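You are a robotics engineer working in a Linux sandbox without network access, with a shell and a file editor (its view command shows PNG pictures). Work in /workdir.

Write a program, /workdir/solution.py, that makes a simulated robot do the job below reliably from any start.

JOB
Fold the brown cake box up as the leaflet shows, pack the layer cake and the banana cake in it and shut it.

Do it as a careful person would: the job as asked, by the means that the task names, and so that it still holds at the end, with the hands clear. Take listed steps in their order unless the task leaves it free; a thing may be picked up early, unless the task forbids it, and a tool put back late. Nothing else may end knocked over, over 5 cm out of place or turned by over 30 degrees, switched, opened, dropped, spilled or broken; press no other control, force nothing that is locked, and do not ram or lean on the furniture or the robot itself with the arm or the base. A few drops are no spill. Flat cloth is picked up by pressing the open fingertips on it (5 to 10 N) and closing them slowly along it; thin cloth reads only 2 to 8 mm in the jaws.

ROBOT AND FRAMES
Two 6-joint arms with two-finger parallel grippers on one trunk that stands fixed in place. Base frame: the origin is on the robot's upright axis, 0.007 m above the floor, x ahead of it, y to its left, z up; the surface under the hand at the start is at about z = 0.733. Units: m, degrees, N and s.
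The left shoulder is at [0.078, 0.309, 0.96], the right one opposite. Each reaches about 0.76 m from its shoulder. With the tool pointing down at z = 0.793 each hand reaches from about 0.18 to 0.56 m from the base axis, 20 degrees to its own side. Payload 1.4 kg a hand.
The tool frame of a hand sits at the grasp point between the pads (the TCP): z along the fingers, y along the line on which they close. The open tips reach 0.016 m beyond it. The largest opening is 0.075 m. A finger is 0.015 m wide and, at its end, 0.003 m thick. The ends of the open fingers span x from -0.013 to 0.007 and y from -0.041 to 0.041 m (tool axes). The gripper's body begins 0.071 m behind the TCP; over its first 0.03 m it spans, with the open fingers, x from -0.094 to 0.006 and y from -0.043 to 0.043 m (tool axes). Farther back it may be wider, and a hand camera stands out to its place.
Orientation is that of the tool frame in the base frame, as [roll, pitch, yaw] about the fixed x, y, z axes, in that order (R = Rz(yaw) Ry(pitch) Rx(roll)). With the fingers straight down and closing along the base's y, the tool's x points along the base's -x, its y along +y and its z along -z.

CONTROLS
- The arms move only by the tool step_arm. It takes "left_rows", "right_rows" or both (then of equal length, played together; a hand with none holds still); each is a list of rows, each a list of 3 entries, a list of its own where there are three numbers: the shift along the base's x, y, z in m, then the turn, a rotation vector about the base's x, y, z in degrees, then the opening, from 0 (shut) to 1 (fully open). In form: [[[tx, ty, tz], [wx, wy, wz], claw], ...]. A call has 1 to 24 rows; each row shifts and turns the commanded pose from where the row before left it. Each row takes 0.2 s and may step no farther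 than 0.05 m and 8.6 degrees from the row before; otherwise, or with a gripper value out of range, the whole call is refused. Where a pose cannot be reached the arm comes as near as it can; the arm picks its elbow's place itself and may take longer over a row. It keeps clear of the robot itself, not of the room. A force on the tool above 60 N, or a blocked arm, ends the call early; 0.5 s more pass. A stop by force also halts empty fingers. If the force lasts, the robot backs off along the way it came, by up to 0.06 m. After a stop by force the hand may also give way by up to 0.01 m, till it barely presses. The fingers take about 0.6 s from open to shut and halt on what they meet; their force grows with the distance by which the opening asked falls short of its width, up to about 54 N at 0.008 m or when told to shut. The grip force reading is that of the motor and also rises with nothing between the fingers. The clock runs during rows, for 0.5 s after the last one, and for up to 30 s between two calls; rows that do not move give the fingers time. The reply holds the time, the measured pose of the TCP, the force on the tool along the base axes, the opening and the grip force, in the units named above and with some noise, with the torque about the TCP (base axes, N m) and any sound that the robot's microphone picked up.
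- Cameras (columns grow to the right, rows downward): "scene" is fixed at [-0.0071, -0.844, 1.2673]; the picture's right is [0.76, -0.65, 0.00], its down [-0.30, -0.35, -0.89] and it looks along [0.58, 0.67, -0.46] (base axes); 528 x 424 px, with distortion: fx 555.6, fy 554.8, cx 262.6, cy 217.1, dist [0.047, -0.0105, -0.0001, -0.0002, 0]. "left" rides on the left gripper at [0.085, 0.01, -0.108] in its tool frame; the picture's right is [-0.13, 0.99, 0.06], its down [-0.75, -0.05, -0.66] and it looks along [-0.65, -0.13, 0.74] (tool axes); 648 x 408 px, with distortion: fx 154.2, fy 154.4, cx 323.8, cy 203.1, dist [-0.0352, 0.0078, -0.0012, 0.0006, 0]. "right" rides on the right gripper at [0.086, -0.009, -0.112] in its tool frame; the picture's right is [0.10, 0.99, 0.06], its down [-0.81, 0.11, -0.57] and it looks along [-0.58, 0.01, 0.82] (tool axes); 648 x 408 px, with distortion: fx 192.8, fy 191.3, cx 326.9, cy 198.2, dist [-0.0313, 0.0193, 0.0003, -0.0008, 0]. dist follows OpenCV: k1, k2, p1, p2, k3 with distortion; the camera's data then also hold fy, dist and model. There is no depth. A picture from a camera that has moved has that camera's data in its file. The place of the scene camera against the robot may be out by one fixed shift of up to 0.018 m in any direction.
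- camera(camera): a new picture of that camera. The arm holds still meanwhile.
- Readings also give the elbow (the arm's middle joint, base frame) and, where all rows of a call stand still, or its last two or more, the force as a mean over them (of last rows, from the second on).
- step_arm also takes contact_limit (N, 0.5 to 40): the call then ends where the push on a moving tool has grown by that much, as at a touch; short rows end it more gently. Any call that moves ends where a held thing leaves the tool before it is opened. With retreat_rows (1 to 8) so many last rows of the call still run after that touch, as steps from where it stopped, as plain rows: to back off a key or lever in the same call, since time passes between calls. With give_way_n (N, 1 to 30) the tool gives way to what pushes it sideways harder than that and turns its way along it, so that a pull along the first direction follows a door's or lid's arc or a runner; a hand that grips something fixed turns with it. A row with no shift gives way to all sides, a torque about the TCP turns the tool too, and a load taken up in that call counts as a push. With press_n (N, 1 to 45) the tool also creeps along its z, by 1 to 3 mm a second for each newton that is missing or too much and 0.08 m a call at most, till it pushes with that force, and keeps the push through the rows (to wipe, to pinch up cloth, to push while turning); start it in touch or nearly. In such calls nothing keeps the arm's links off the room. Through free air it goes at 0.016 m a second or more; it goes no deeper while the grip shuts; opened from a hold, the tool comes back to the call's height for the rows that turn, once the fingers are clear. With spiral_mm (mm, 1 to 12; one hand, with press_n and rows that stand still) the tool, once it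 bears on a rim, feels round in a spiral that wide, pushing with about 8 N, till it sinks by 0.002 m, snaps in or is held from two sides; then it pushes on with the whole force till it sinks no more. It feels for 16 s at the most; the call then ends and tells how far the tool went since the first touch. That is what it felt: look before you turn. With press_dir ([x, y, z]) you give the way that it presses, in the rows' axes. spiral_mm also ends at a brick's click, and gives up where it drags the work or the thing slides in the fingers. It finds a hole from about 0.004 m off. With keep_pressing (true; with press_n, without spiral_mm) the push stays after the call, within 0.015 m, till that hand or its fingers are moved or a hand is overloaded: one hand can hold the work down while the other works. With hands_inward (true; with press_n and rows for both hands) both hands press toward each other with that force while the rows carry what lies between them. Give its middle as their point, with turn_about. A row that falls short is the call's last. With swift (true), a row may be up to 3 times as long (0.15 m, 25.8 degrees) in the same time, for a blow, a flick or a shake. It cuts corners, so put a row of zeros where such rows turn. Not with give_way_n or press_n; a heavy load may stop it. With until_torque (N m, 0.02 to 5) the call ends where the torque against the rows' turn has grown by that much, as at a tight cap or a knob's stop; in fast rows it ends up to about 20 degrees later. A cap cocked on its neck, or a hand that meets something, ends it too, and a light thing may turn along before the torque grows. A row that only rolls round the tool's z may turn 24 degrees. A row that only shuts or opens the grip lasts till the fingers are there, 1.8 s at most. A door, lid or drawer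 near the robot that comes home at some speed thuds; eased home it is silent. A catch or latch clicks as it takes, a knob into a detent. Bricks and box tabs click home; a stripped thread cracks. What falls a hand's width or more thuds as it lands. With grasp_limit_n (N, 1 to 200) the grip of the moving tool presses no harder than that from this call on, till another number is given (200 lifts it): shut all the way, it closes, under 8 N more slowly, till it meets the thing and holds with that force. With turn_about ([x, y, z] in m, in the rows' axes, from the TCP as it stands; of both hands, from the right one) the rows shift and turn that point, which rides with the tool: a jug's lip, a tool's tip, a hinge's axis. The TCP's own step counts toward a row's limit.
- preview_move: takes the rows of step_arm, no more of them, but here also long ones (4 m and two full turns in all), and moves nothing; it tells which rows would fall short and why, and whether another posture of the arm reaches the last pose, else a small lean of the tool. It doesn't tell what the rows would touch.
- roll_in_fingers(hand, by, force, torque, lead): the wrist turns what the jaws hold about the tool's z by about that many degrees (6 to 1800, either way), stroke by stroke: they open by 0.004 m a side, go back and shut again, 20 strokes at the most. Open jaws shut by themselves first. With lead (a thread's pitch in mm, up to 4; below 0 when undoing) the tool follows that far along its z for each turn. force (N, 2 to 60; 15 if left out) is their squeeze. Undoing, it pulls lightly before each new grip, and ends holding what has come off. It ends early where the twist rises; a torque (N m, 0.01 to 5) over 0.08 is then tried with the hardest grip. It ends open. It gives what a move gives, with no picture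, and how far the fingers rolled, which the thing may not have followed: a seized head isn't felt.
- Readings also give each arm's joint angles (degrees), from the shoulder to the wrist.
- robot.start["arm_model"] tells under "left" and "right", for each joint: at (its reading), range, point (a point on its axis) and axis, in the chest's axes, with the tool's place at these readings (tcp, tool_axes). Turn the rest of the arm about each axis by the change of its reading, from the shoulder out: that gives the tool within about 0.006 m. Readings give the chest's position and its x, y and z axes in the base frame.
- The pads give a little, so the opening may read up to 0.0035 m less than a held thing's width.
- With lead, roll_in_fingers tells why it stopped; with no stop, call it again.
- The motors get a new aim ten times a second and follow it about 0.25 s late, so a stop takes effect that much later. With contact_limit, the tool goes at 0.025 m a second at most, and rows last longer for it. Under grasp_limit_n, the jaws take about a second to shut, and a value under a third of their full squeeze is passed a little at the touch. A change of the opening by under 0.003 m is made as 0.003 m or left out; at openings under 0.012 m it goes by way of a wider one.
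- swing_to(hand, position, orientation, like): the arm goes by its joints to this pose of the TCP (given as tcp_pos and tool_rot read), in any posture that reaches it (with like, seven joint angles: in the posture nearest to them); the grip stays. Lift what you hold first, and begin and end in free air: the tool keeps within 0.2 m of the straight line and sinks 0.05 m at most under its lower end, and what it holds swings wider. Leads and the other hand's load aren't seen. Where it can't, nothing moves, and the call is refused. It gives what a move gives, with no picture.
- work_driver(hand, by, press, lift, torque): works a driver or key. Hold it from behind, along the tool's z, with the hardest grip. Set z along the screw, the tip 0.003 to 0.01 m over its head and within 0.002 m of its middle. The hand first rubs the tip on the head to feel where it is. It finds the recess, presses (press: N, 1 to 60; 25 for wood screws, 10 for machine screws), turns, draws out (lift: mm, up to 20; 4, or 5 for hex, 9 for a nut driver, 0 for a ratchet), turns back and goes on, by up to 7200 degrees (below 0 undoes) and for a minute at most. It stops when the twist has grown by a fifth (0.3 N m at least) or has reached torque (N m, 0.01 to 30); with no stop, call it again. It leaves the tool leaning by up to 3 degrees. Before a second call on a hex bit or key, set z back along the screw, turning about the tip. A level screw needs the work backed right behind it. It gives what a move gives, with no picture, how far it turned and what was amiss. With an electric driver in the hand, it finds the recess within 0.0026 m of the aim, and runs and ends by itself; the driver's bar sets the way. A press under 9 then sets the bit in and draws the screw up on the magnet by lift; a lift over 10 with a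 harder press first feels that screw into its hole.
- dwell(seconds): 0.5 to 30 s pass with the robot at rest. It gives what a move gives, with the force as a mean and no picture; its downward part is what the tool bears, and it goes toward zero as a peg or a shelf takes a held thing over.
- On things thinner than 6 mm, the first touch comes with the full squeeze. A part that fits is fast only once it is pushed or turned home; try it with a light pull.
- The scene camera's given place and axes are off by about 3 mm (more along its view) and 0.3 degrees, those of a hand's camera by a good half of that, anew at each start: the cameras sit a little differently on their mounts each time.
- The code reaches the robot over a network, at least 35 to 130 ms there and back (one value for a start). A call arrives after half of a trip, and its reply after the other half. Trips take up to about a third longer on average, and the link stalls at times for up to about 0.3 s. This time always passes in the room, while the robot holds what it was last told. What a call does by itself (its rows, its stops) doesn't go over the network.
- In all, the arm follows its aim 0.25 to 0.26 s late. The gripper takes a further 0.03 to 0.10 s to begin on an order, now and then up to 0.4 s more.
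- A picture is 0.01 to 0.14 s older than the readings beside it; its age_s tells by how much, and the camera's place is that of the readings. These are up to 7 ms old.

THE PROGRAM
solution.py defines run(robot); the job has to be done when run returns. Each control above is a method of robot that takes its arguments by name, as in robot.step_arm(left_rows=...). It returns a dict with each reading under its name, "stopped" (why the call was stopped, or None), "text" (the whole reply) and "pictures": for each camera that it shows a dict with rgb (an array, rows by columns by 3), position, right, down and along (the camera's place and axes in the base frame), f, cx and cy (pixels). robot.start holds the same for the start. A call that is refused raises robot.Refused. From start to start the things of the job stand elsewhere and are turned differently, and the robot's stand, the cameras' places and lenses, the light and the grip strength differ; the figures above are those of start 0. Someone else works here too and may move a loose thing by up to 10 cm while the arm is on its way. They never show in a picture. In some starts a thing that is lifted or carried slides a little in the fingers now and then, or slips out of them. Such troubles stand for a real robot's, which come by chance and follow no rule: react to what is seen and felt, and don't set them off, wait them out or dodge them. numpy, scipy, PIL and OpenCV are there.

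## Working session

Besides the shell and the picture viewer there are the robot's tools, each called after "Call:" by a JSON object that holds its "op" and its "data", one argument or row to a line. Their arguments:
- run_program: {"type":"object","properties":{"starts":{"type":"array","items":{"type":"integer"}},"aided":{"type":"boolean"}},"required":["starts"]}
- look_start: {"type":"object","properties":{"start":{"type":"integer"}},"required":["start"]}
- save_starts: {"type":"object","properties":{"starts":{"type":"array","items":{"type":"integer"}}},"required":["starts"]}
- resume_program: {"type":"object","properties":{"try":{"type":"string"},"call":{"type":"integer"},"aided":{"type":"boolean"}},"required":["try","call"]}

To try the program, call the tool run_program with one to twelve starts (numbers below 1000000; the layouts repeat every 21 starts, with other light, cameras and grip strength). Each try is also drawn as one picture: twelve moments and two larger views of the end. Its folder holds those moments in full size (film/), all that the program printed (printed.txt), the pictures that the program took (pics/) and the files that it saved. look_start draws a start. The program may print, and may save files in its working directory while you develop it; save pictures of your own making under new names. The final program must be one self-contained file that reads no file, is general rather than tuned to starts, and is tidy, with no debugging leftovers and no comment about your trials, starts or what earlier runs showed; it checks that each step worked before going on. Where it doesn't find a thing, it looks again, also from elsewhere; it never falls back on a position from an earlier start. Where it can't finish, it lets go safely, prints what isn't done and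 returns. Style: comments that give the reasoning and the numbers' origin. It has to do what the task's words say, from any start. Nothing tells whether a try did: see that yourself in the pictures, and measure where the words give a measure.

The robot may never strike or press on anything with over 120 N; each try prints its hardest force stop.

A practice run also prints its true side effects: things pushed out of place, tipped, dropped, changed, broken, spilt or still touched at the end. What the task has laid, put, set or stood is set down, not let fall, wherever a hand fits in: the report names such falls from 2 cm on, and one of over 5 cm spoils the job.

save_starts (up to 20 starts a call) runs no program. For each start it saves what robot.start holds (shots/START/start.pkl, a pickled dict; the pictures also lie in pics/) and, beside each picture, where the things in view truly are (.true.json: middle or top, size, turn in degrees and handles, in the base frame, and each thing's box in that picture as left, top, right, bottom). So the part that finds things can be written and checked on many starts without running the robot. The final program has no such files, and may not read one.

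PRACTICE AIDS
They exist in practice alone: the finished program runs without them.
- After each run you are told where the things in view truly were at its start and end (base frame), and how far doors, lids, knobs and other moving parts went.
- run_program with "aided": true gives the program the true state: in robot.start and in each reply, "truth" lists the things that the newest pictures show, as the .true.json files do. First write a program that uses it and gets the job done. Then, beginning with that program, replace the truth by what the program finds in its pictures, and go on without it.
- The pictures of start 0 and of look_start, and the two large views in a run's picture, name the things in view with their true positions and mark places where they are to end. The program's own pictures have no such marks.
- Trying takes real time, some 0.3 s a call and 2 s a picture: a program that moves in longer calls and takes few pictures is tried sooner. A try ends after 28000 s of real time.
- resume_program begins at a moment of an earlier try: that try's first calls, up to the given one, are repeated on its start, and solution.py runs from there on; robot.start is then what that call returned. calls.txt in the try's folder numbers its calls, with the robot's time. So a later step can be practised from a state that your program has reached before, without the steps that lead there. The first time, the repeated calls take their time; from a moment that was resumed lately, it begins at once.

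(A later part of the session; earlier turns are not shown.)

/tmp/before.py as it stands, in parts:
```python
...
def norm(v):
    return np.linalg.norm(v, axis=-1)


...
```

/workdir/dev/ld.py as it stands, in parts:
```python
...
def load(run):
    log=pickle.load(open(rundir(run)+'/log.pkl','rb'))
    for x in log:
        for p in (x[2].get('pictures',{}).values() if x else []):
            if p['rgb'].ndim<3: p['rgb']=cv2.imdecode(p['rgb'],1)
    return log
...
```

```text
truly, at the end (base frame, m): brown cake box wall top middle [0.463, 0.106, 0.803], turned to 81.4 degrees (shut 90.0, open 0.0); brown cake box front wall middle [0.463, 0.109, 0.776], turned to 89.5 degrees (shut 90.0, open 0.0); brown cake box inner wall middle [0.463, 0.102, 0.777], turned to 97.8 degrees (shut 90.0, open 0.0); brown cake box right side middle [0.37, 0.029, 0.776], turned to 89.7 degrees (shut 90.0, open 0.0); brown cake box lid middle [0.462, 0.02, 0.799], turned to 94.6 degrees (shut 90.0, open 0.0); brown cake box left side middle [0.553, 0.026, 0.776], turned to 89.7 degrees (shut 90.0, open 0.0); brown cake box back wall middle [0.46, -0.055, 0.776], turned to 87.8 degrees (shut 90.0, open 0.0)
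truly, parts that move: brown cake box right side turns from 90 (shut) to 0 (open) degrees: 0 at the start, 0 to 144.1 on the way, 89.7 at the end; brown cake box right back ear turns from 90 (shut) to 0 (open) degrees: 0 at the start, -22.1 to 153.9 on the way, 89.5 at the end; brown cake box right front ear turns from 90 (shut) to 0 (open) degrees: -0 at the start, -22.2 to 149 on the way, 89.6 at the end; brown cake box back wall turns from 90 (shut) to 0 (open) degrees: -0 at the start, -1.2 to 90.5 on the way, 87.8 at the end; brown cake box front wall turns from 90 (shut) to 0 (open) degrees: -0 at the start, -2.9 to 90.6 on the way, 89.5 at the end; brown cake box wall top turns from 90 (shut) to 0 (open) degrees: -0 at the start, -0.1 to 98.1 on the way, 81.4 at the end; brown cake box inner wall turns from 90 (shut) to 0 (open) degrees: -0 at the start, -0 to 110.6 on the way, 97.8 at the end; brown cake box right lid wing turns from 90 (shut) to 0 (open) degrees: 0 at the start, 0 to 160.8 on the way, 95.4 at the end
The box is folded, packed and shut.

start 420024: the program ran to its end; ended at 1496 s after 1002 calls; force stops 0; side effects: none; picture: runs/100_start420024/film.png
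truly, at the start (base frame, m): brown cake box middle [0.466, -0.052, 0.744], turned -165.0 degrees; layer cake middle [0.653, 0.106, 0.759], turned -157.0 degrees; brown cake box inside top [0.467, -0.054, 0.746], turned -165.0 degrees; banana cake middle [0.521, 0.329, 0.759], turned -137.0 degrees; brown cake box right side middle [0.352, -0.083, 0.744], turned to 0.0 degrees (shut 90.0, open 0.0); brown cake box right back ear middle [0.381, -0.187, 0.744], turned to 0.0 degrees (shut 90.0, open 0.0); brown cake box right front ear middle [0.324, 0.02, 0.744], turned to -0.0 degrees (shut 90.0, open 0.0); brown cake box back wall middle [0.495, -0.157, 0.744], turned to -0.0 degrees (shut 90.0, open 0.0); brown cake box right lid wing middle [0.419, -0.288, 0.744], turned to 0.0 degrees (shut 90.0, open 0.0); brown cake box front wall middle [0.438, 0.052, 0.744], turned to -0.0 degrees (shut 90.0, open 0.0); brown cake box wall top middle [0.43, 0.081, 0.744], turned to -0.0 degrees (shut 90.0, open 0.0); brown cake box inner wall middle [0.422, 0.109, 0.744], turned to -0.0 degrees (shut 90.0, open 0.0); brown cake box lid middle [0.522, -0.256, 0.744], turned to 0.0 degrees (shut 90.0, open 0.0); brown cake box left side middle [0.58, -0.021, 0.744], turned to 0.0 degrees (shut 90.0, open 0.0); brown cake box left back ear middle [0.608, -0.125, 0.744], turned to 0.0 degrees (shut 90.0, open 0.0); brown cake box left front ear middle [0.552, 0.082, 0.744], turned to -0.0 degrees (shut 90.0, open 0.0)
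truly, at the end (base frame, m): brown cake box wall top middle [0.457, 0.08, 0.798], turned to 81.8 degrees (shut 90.0, open 0.0); brown cake box front wall middle [0.457, 0.083, 0.771], turned to 89.5 degrees (shut 90.0, open 0.0); brown cake box inner wall middle [0.457, 0.076, 0.772], turned to 97.4 degrees (shut 90.0, open 0.0); brown cake box right side middle [0.365, 0.002, 0.771], turned to 89.6 degrees (shut 90.0, open 0.0); brown cake box right lid wing middle [0.372, -0.002, 0.775], turned to 96.8 degrees (shut 90.0, open 0.0); brown cake box lid middle [0.456, -0.005, 0.796], turned to 93.4 degrees (shut 90.0, open 0.0); brown cake box back wall middle [0.456, -0.081, 0.771], turned to 87.7 degrees (shut 90.0, open 0.0); brown cake box left side middle [0.548, 0.001, 0.771], turned to 89.7 degrees (shut 90.0, open 0.0)
truly, parts that move: brown cake box right side turns from 90 (shut) to 0 (open) degrees: 0 at the start, 0 to 145 on the way, 89.6 at the end; brown cake box right back ear turns from 90 (shut) to 0 (open) degrees: 0 at the start, -24.3 to 153.7 on the way, 89.5 at the end; brown cake box right front ear turns from 90 (shut) to 0 (open) degrees: -0 at the start, -24.3 to 149.3 on the way, 89.6 at the end; brown cake box back wall turns from 90 (shut) to 0 (open) degrees: -0 at the start, -0.8 to 90.5 on the way, 87.7 at the end; brown cake box right lid wing turns from 90 (shut) to 0 (open) degrees: 0 at the start, 0 to 162.5 on the way, 96.8 at the end; brown cake box front wall turns from 90 (shut) to 0 (open) degrees: -0 at the start, -0.4 to 90.5 on the way, 89.5 at the end; brown cake box wall top turns from 90 (shut) to 0 (open) degrees: -0 at the start, -0.1 to 97.3 on the way, 81.8 at the end; brown cake box inner wall turns from 90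 (shut) to 0 (open) degrees: -0 at the start, -0 to 109.7 on the way, 97.4 at the end
The box is folded, packed and shut.
```

```bash
cd /workdir; cat > dev/endpics3.py <<'E'
import sys,glob,cv2,json,numpy as np
tiles=[]
for d in sorted(glob.glob('/workdir/runs/%s_*'%sys.argv[1]),key=lambda s:int(s.split('start')[1])):
    P=sorted(glob.glob(d+'/pics/*.png'),key=lambda s:int(s.split('/')[-1].split('_')[0])); row=[]
    N=[p.split('_')[-1][:-4] for p in P]
    T=[i for i in range(len(N)-2) if N[i:i+3]==['right','left','scene']]
    k=next(i for i in T if N[i-2:i]==['left','scene'] and N[i-3]!='right' and i>len(N)*0.6)
    for p in (P[k-2],P[-3],P[-1]):
        c=json.load(open(p[:-3]+'json')); v=np.array([0.462,0.005,0.77])-c['position']; z=v@c['along']
        x,y,r=c['cx']+c['f']*(v@c['right'])/z,c['cy']+c['f']*(v@c['down'])/z,c['f']*0.15/z*np.linalg.norm(v)/z
        s=95/r; row.append(cv2.warpAffine(cv2.imread(p),np.array([[s,0,95-s*x],[0,s,95-s*y]]),(190,190),flags=cv2.INTER_CUBIC))
    t=np.hstack(row); cv2.putText(t,d.split('start')[1],(4,20),0,0.7,(0,255,255),2); tiles.append(t)
while len(tiles)%3: tiles.append(0*tiles[0])
cv2.imwrite('/tmp/a.png',np.vstack([np.hstack(tiles[i:i+3]) for i in range(0,len(tiles),3)]))
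E
python3 dev/endpics3.py 100; for d in runs/099_* runs/100_*; do echo -n "$d: "; cut -d' ' -f4- $d/calls.txt | sort | uniq -c | tr '\n' ';' | cut -c1-220; echo; done
```

```text
runs/099_start100:     170 camera;     41 dwell;    896 step_arm;

runs/099_start101:     155 camera;     35 dwell;    778 step_arm;

runs/099_start102:     145 camera;     34 dwell;    762 step_arm;

runs/099_start103:     148 camera;     35 dwell;    815 step_arm;

runs/099_start104:     147 camera;     33 dwell;    770 step_arm;

runs/099_start93:     135 camera;     32 dwell;    678 step_arm;

runs/099_start94:     141 camera;     33 dwell;    687 step_arm;

runs/099_start95:     155 camera;     36 dwell;    802 step_arm;

runs/099_start96:     135 camera;     32 dwell;    692 step_arm;

runs/099_start97:     144 camera;     32 dwell;    763 step_arm;

runs/099_start98:     147 camera;     34 dwell;    770 step_arm;

runs/099_start99:     137 camera;     32 dwell;    678 step_arm;

runs/100_start21000:     154 camera;     35 dwell;    849 step_arm;

runs/100_start21001:     137 camera;     33 dwell;    707 step_arm;

runs/100_start21002:     157 camera;     34 dwell;    821 step_arm;

runs/100_start21003:     143 camera;     33 dwell;    793 step_arm;

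runs/100_start21004:     139 camera;     32 dwell;    741 step_arm;

runs/100_start21005:     155 camera;     34 dwell;    854 step_arm;

runs/100_start21006:     150 camera;     36 dwell;    719 step_arm;

runs/100_start21007:     143 camera;     34 dwell;    767 step_arm;

runs/100_start21008:     137 camera;     31 dwell;    689 step_arm;

runs/100_start420021:     148 camera;     34 dwell;    798 step_arm;

runs/100_start420022:     141 camera;     33 dwell;    723 step_arm;

runs/100_start420024:     151 camera;     35 dwell;    816 step_arm;
```

View /tmp/a.png

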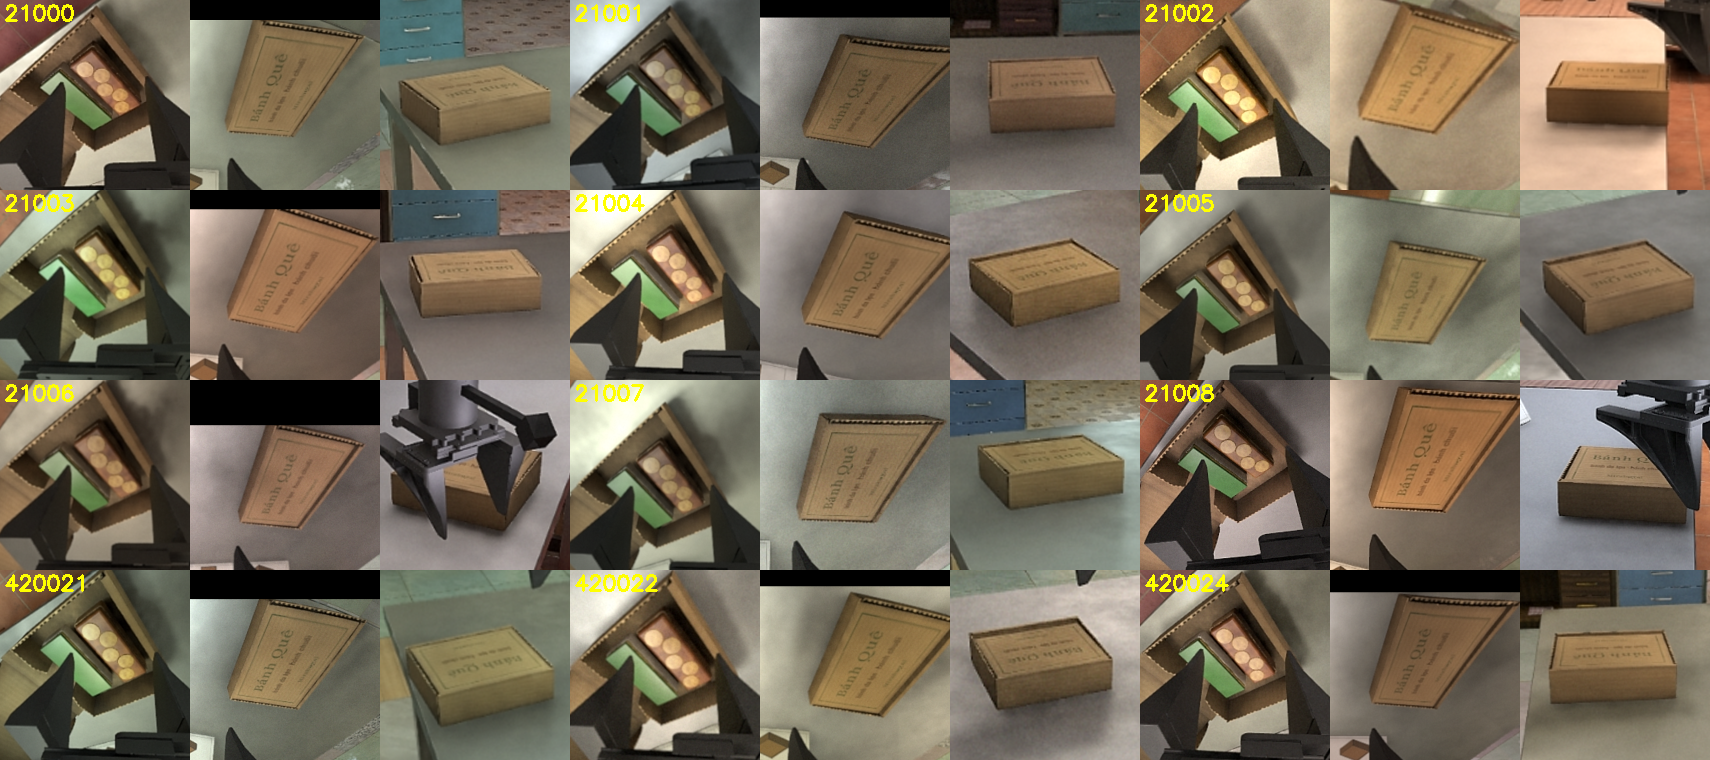

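```bash
cd /workdir; cmp solution.py runs/100_start21000/solution.py && cmp solution.py runs/099_start93/solution.py && echo same-as-tested; sed -n 1,28p solution.py; grep -n -i "print(\|open(\|truth\|pickle\|debug\|TODO\|earlier run\|trial\|practice\|layouts" solution.py
python3 - <<'E'
import glob,json,cv2,numpy as np
tiles=[]
for d in sorted(glob.glob('/workdir/runs/100_*')+glob.glob('/workdir/runs/099_*')):
    p=sorted(glob.glob(d+'/pics/*scene.png'),key=lambda s:int(s.split('/')[-1].split('_')[0]))[0]
    c=json.load(open(p[:-3]+'json')); v=np.array([0.76,-0.17,0.87])-c['position']; z=v@c['along']
    x,y,r=c['cx']+c['f']*(v@c['right'])/z,c['cy']+c['f']*(v@c['down'])/z,c['f']*0.29/z
    s=150/r; t=cv2.warpAffine(cv2.imread(p),np.array([[s,0,150-s*x],[0,s,115-s*y]]),(300,230),flags=cv2.INTER_CUBIC)
    cv2.putText(t,d.split('start')[1],(4,20),0,0.6,(0,255,255),2); tiles.append(t)
cv2.imwrite('/tmp/a.png',np.vstack([np.hstack(tiles[i:i+6]) for i in range(0,24,6)]))
E
```

```text
same-as-tested
"""Folds the cake box, packs the layer cake and the banana cake in it and shuts it.

The blank is the measuring rod: fitting its outline to pictures gives the errors of the arms and cameras, and from
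then on the box's place and the angle of every crease. Each step is planned from that state and checked against it.

Units are mm, degrees, N and s. The box's frame has its origin in the middle of the base's card, u pointing away from
the robot ("near" to "far"), v from the back wall to the front wall, and z up.
"""
import itertools
import re
from contextlib import contextmanager, suppress

import cv2
import numpy as np
from scipy.spatial.transform import Rotation

EX, EY, EZ = np.eye(3)
NONE = np.zeros(3)


class Failed(Exception):
    """A step did not work, and the program has no further way of mending it."""


# ---------------------------------------------------------------- geometry

def sind(degrees):
    return np.sin(np.radians(degrees))
2007:        print("The box is folded, packed and shut.")
2009:        print(f"Stopped, because {why}. Not done:", ", ".join(name for name, _ in left_to_do))
```

View /tmp/a.png

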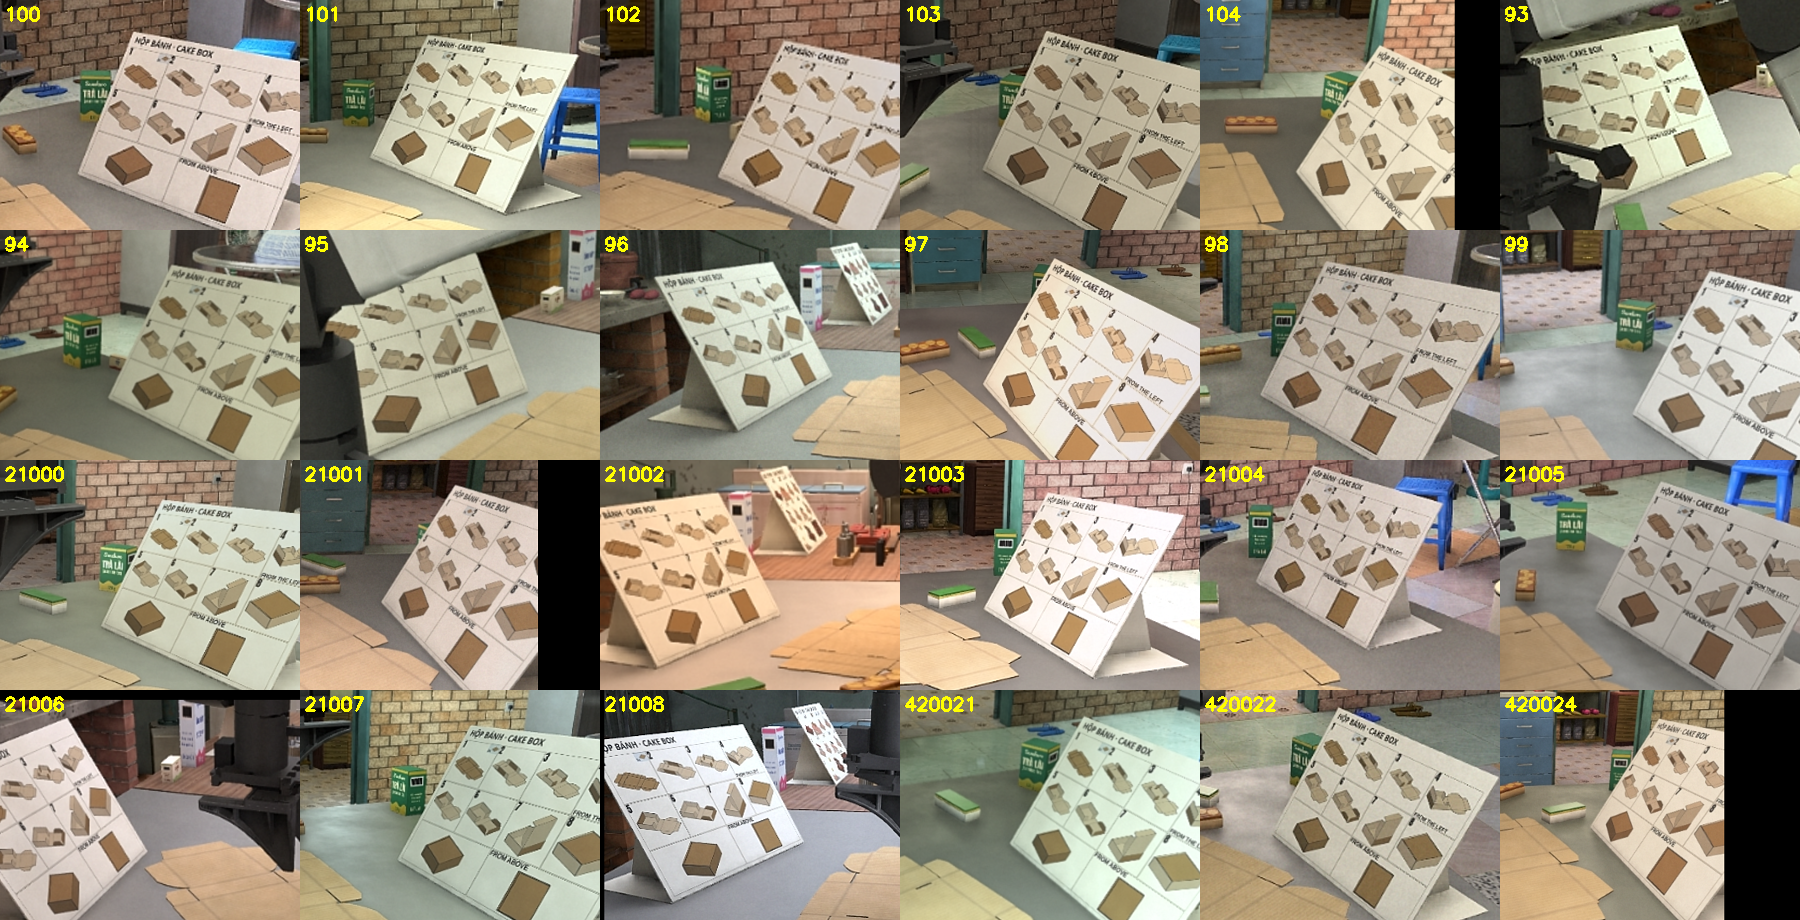

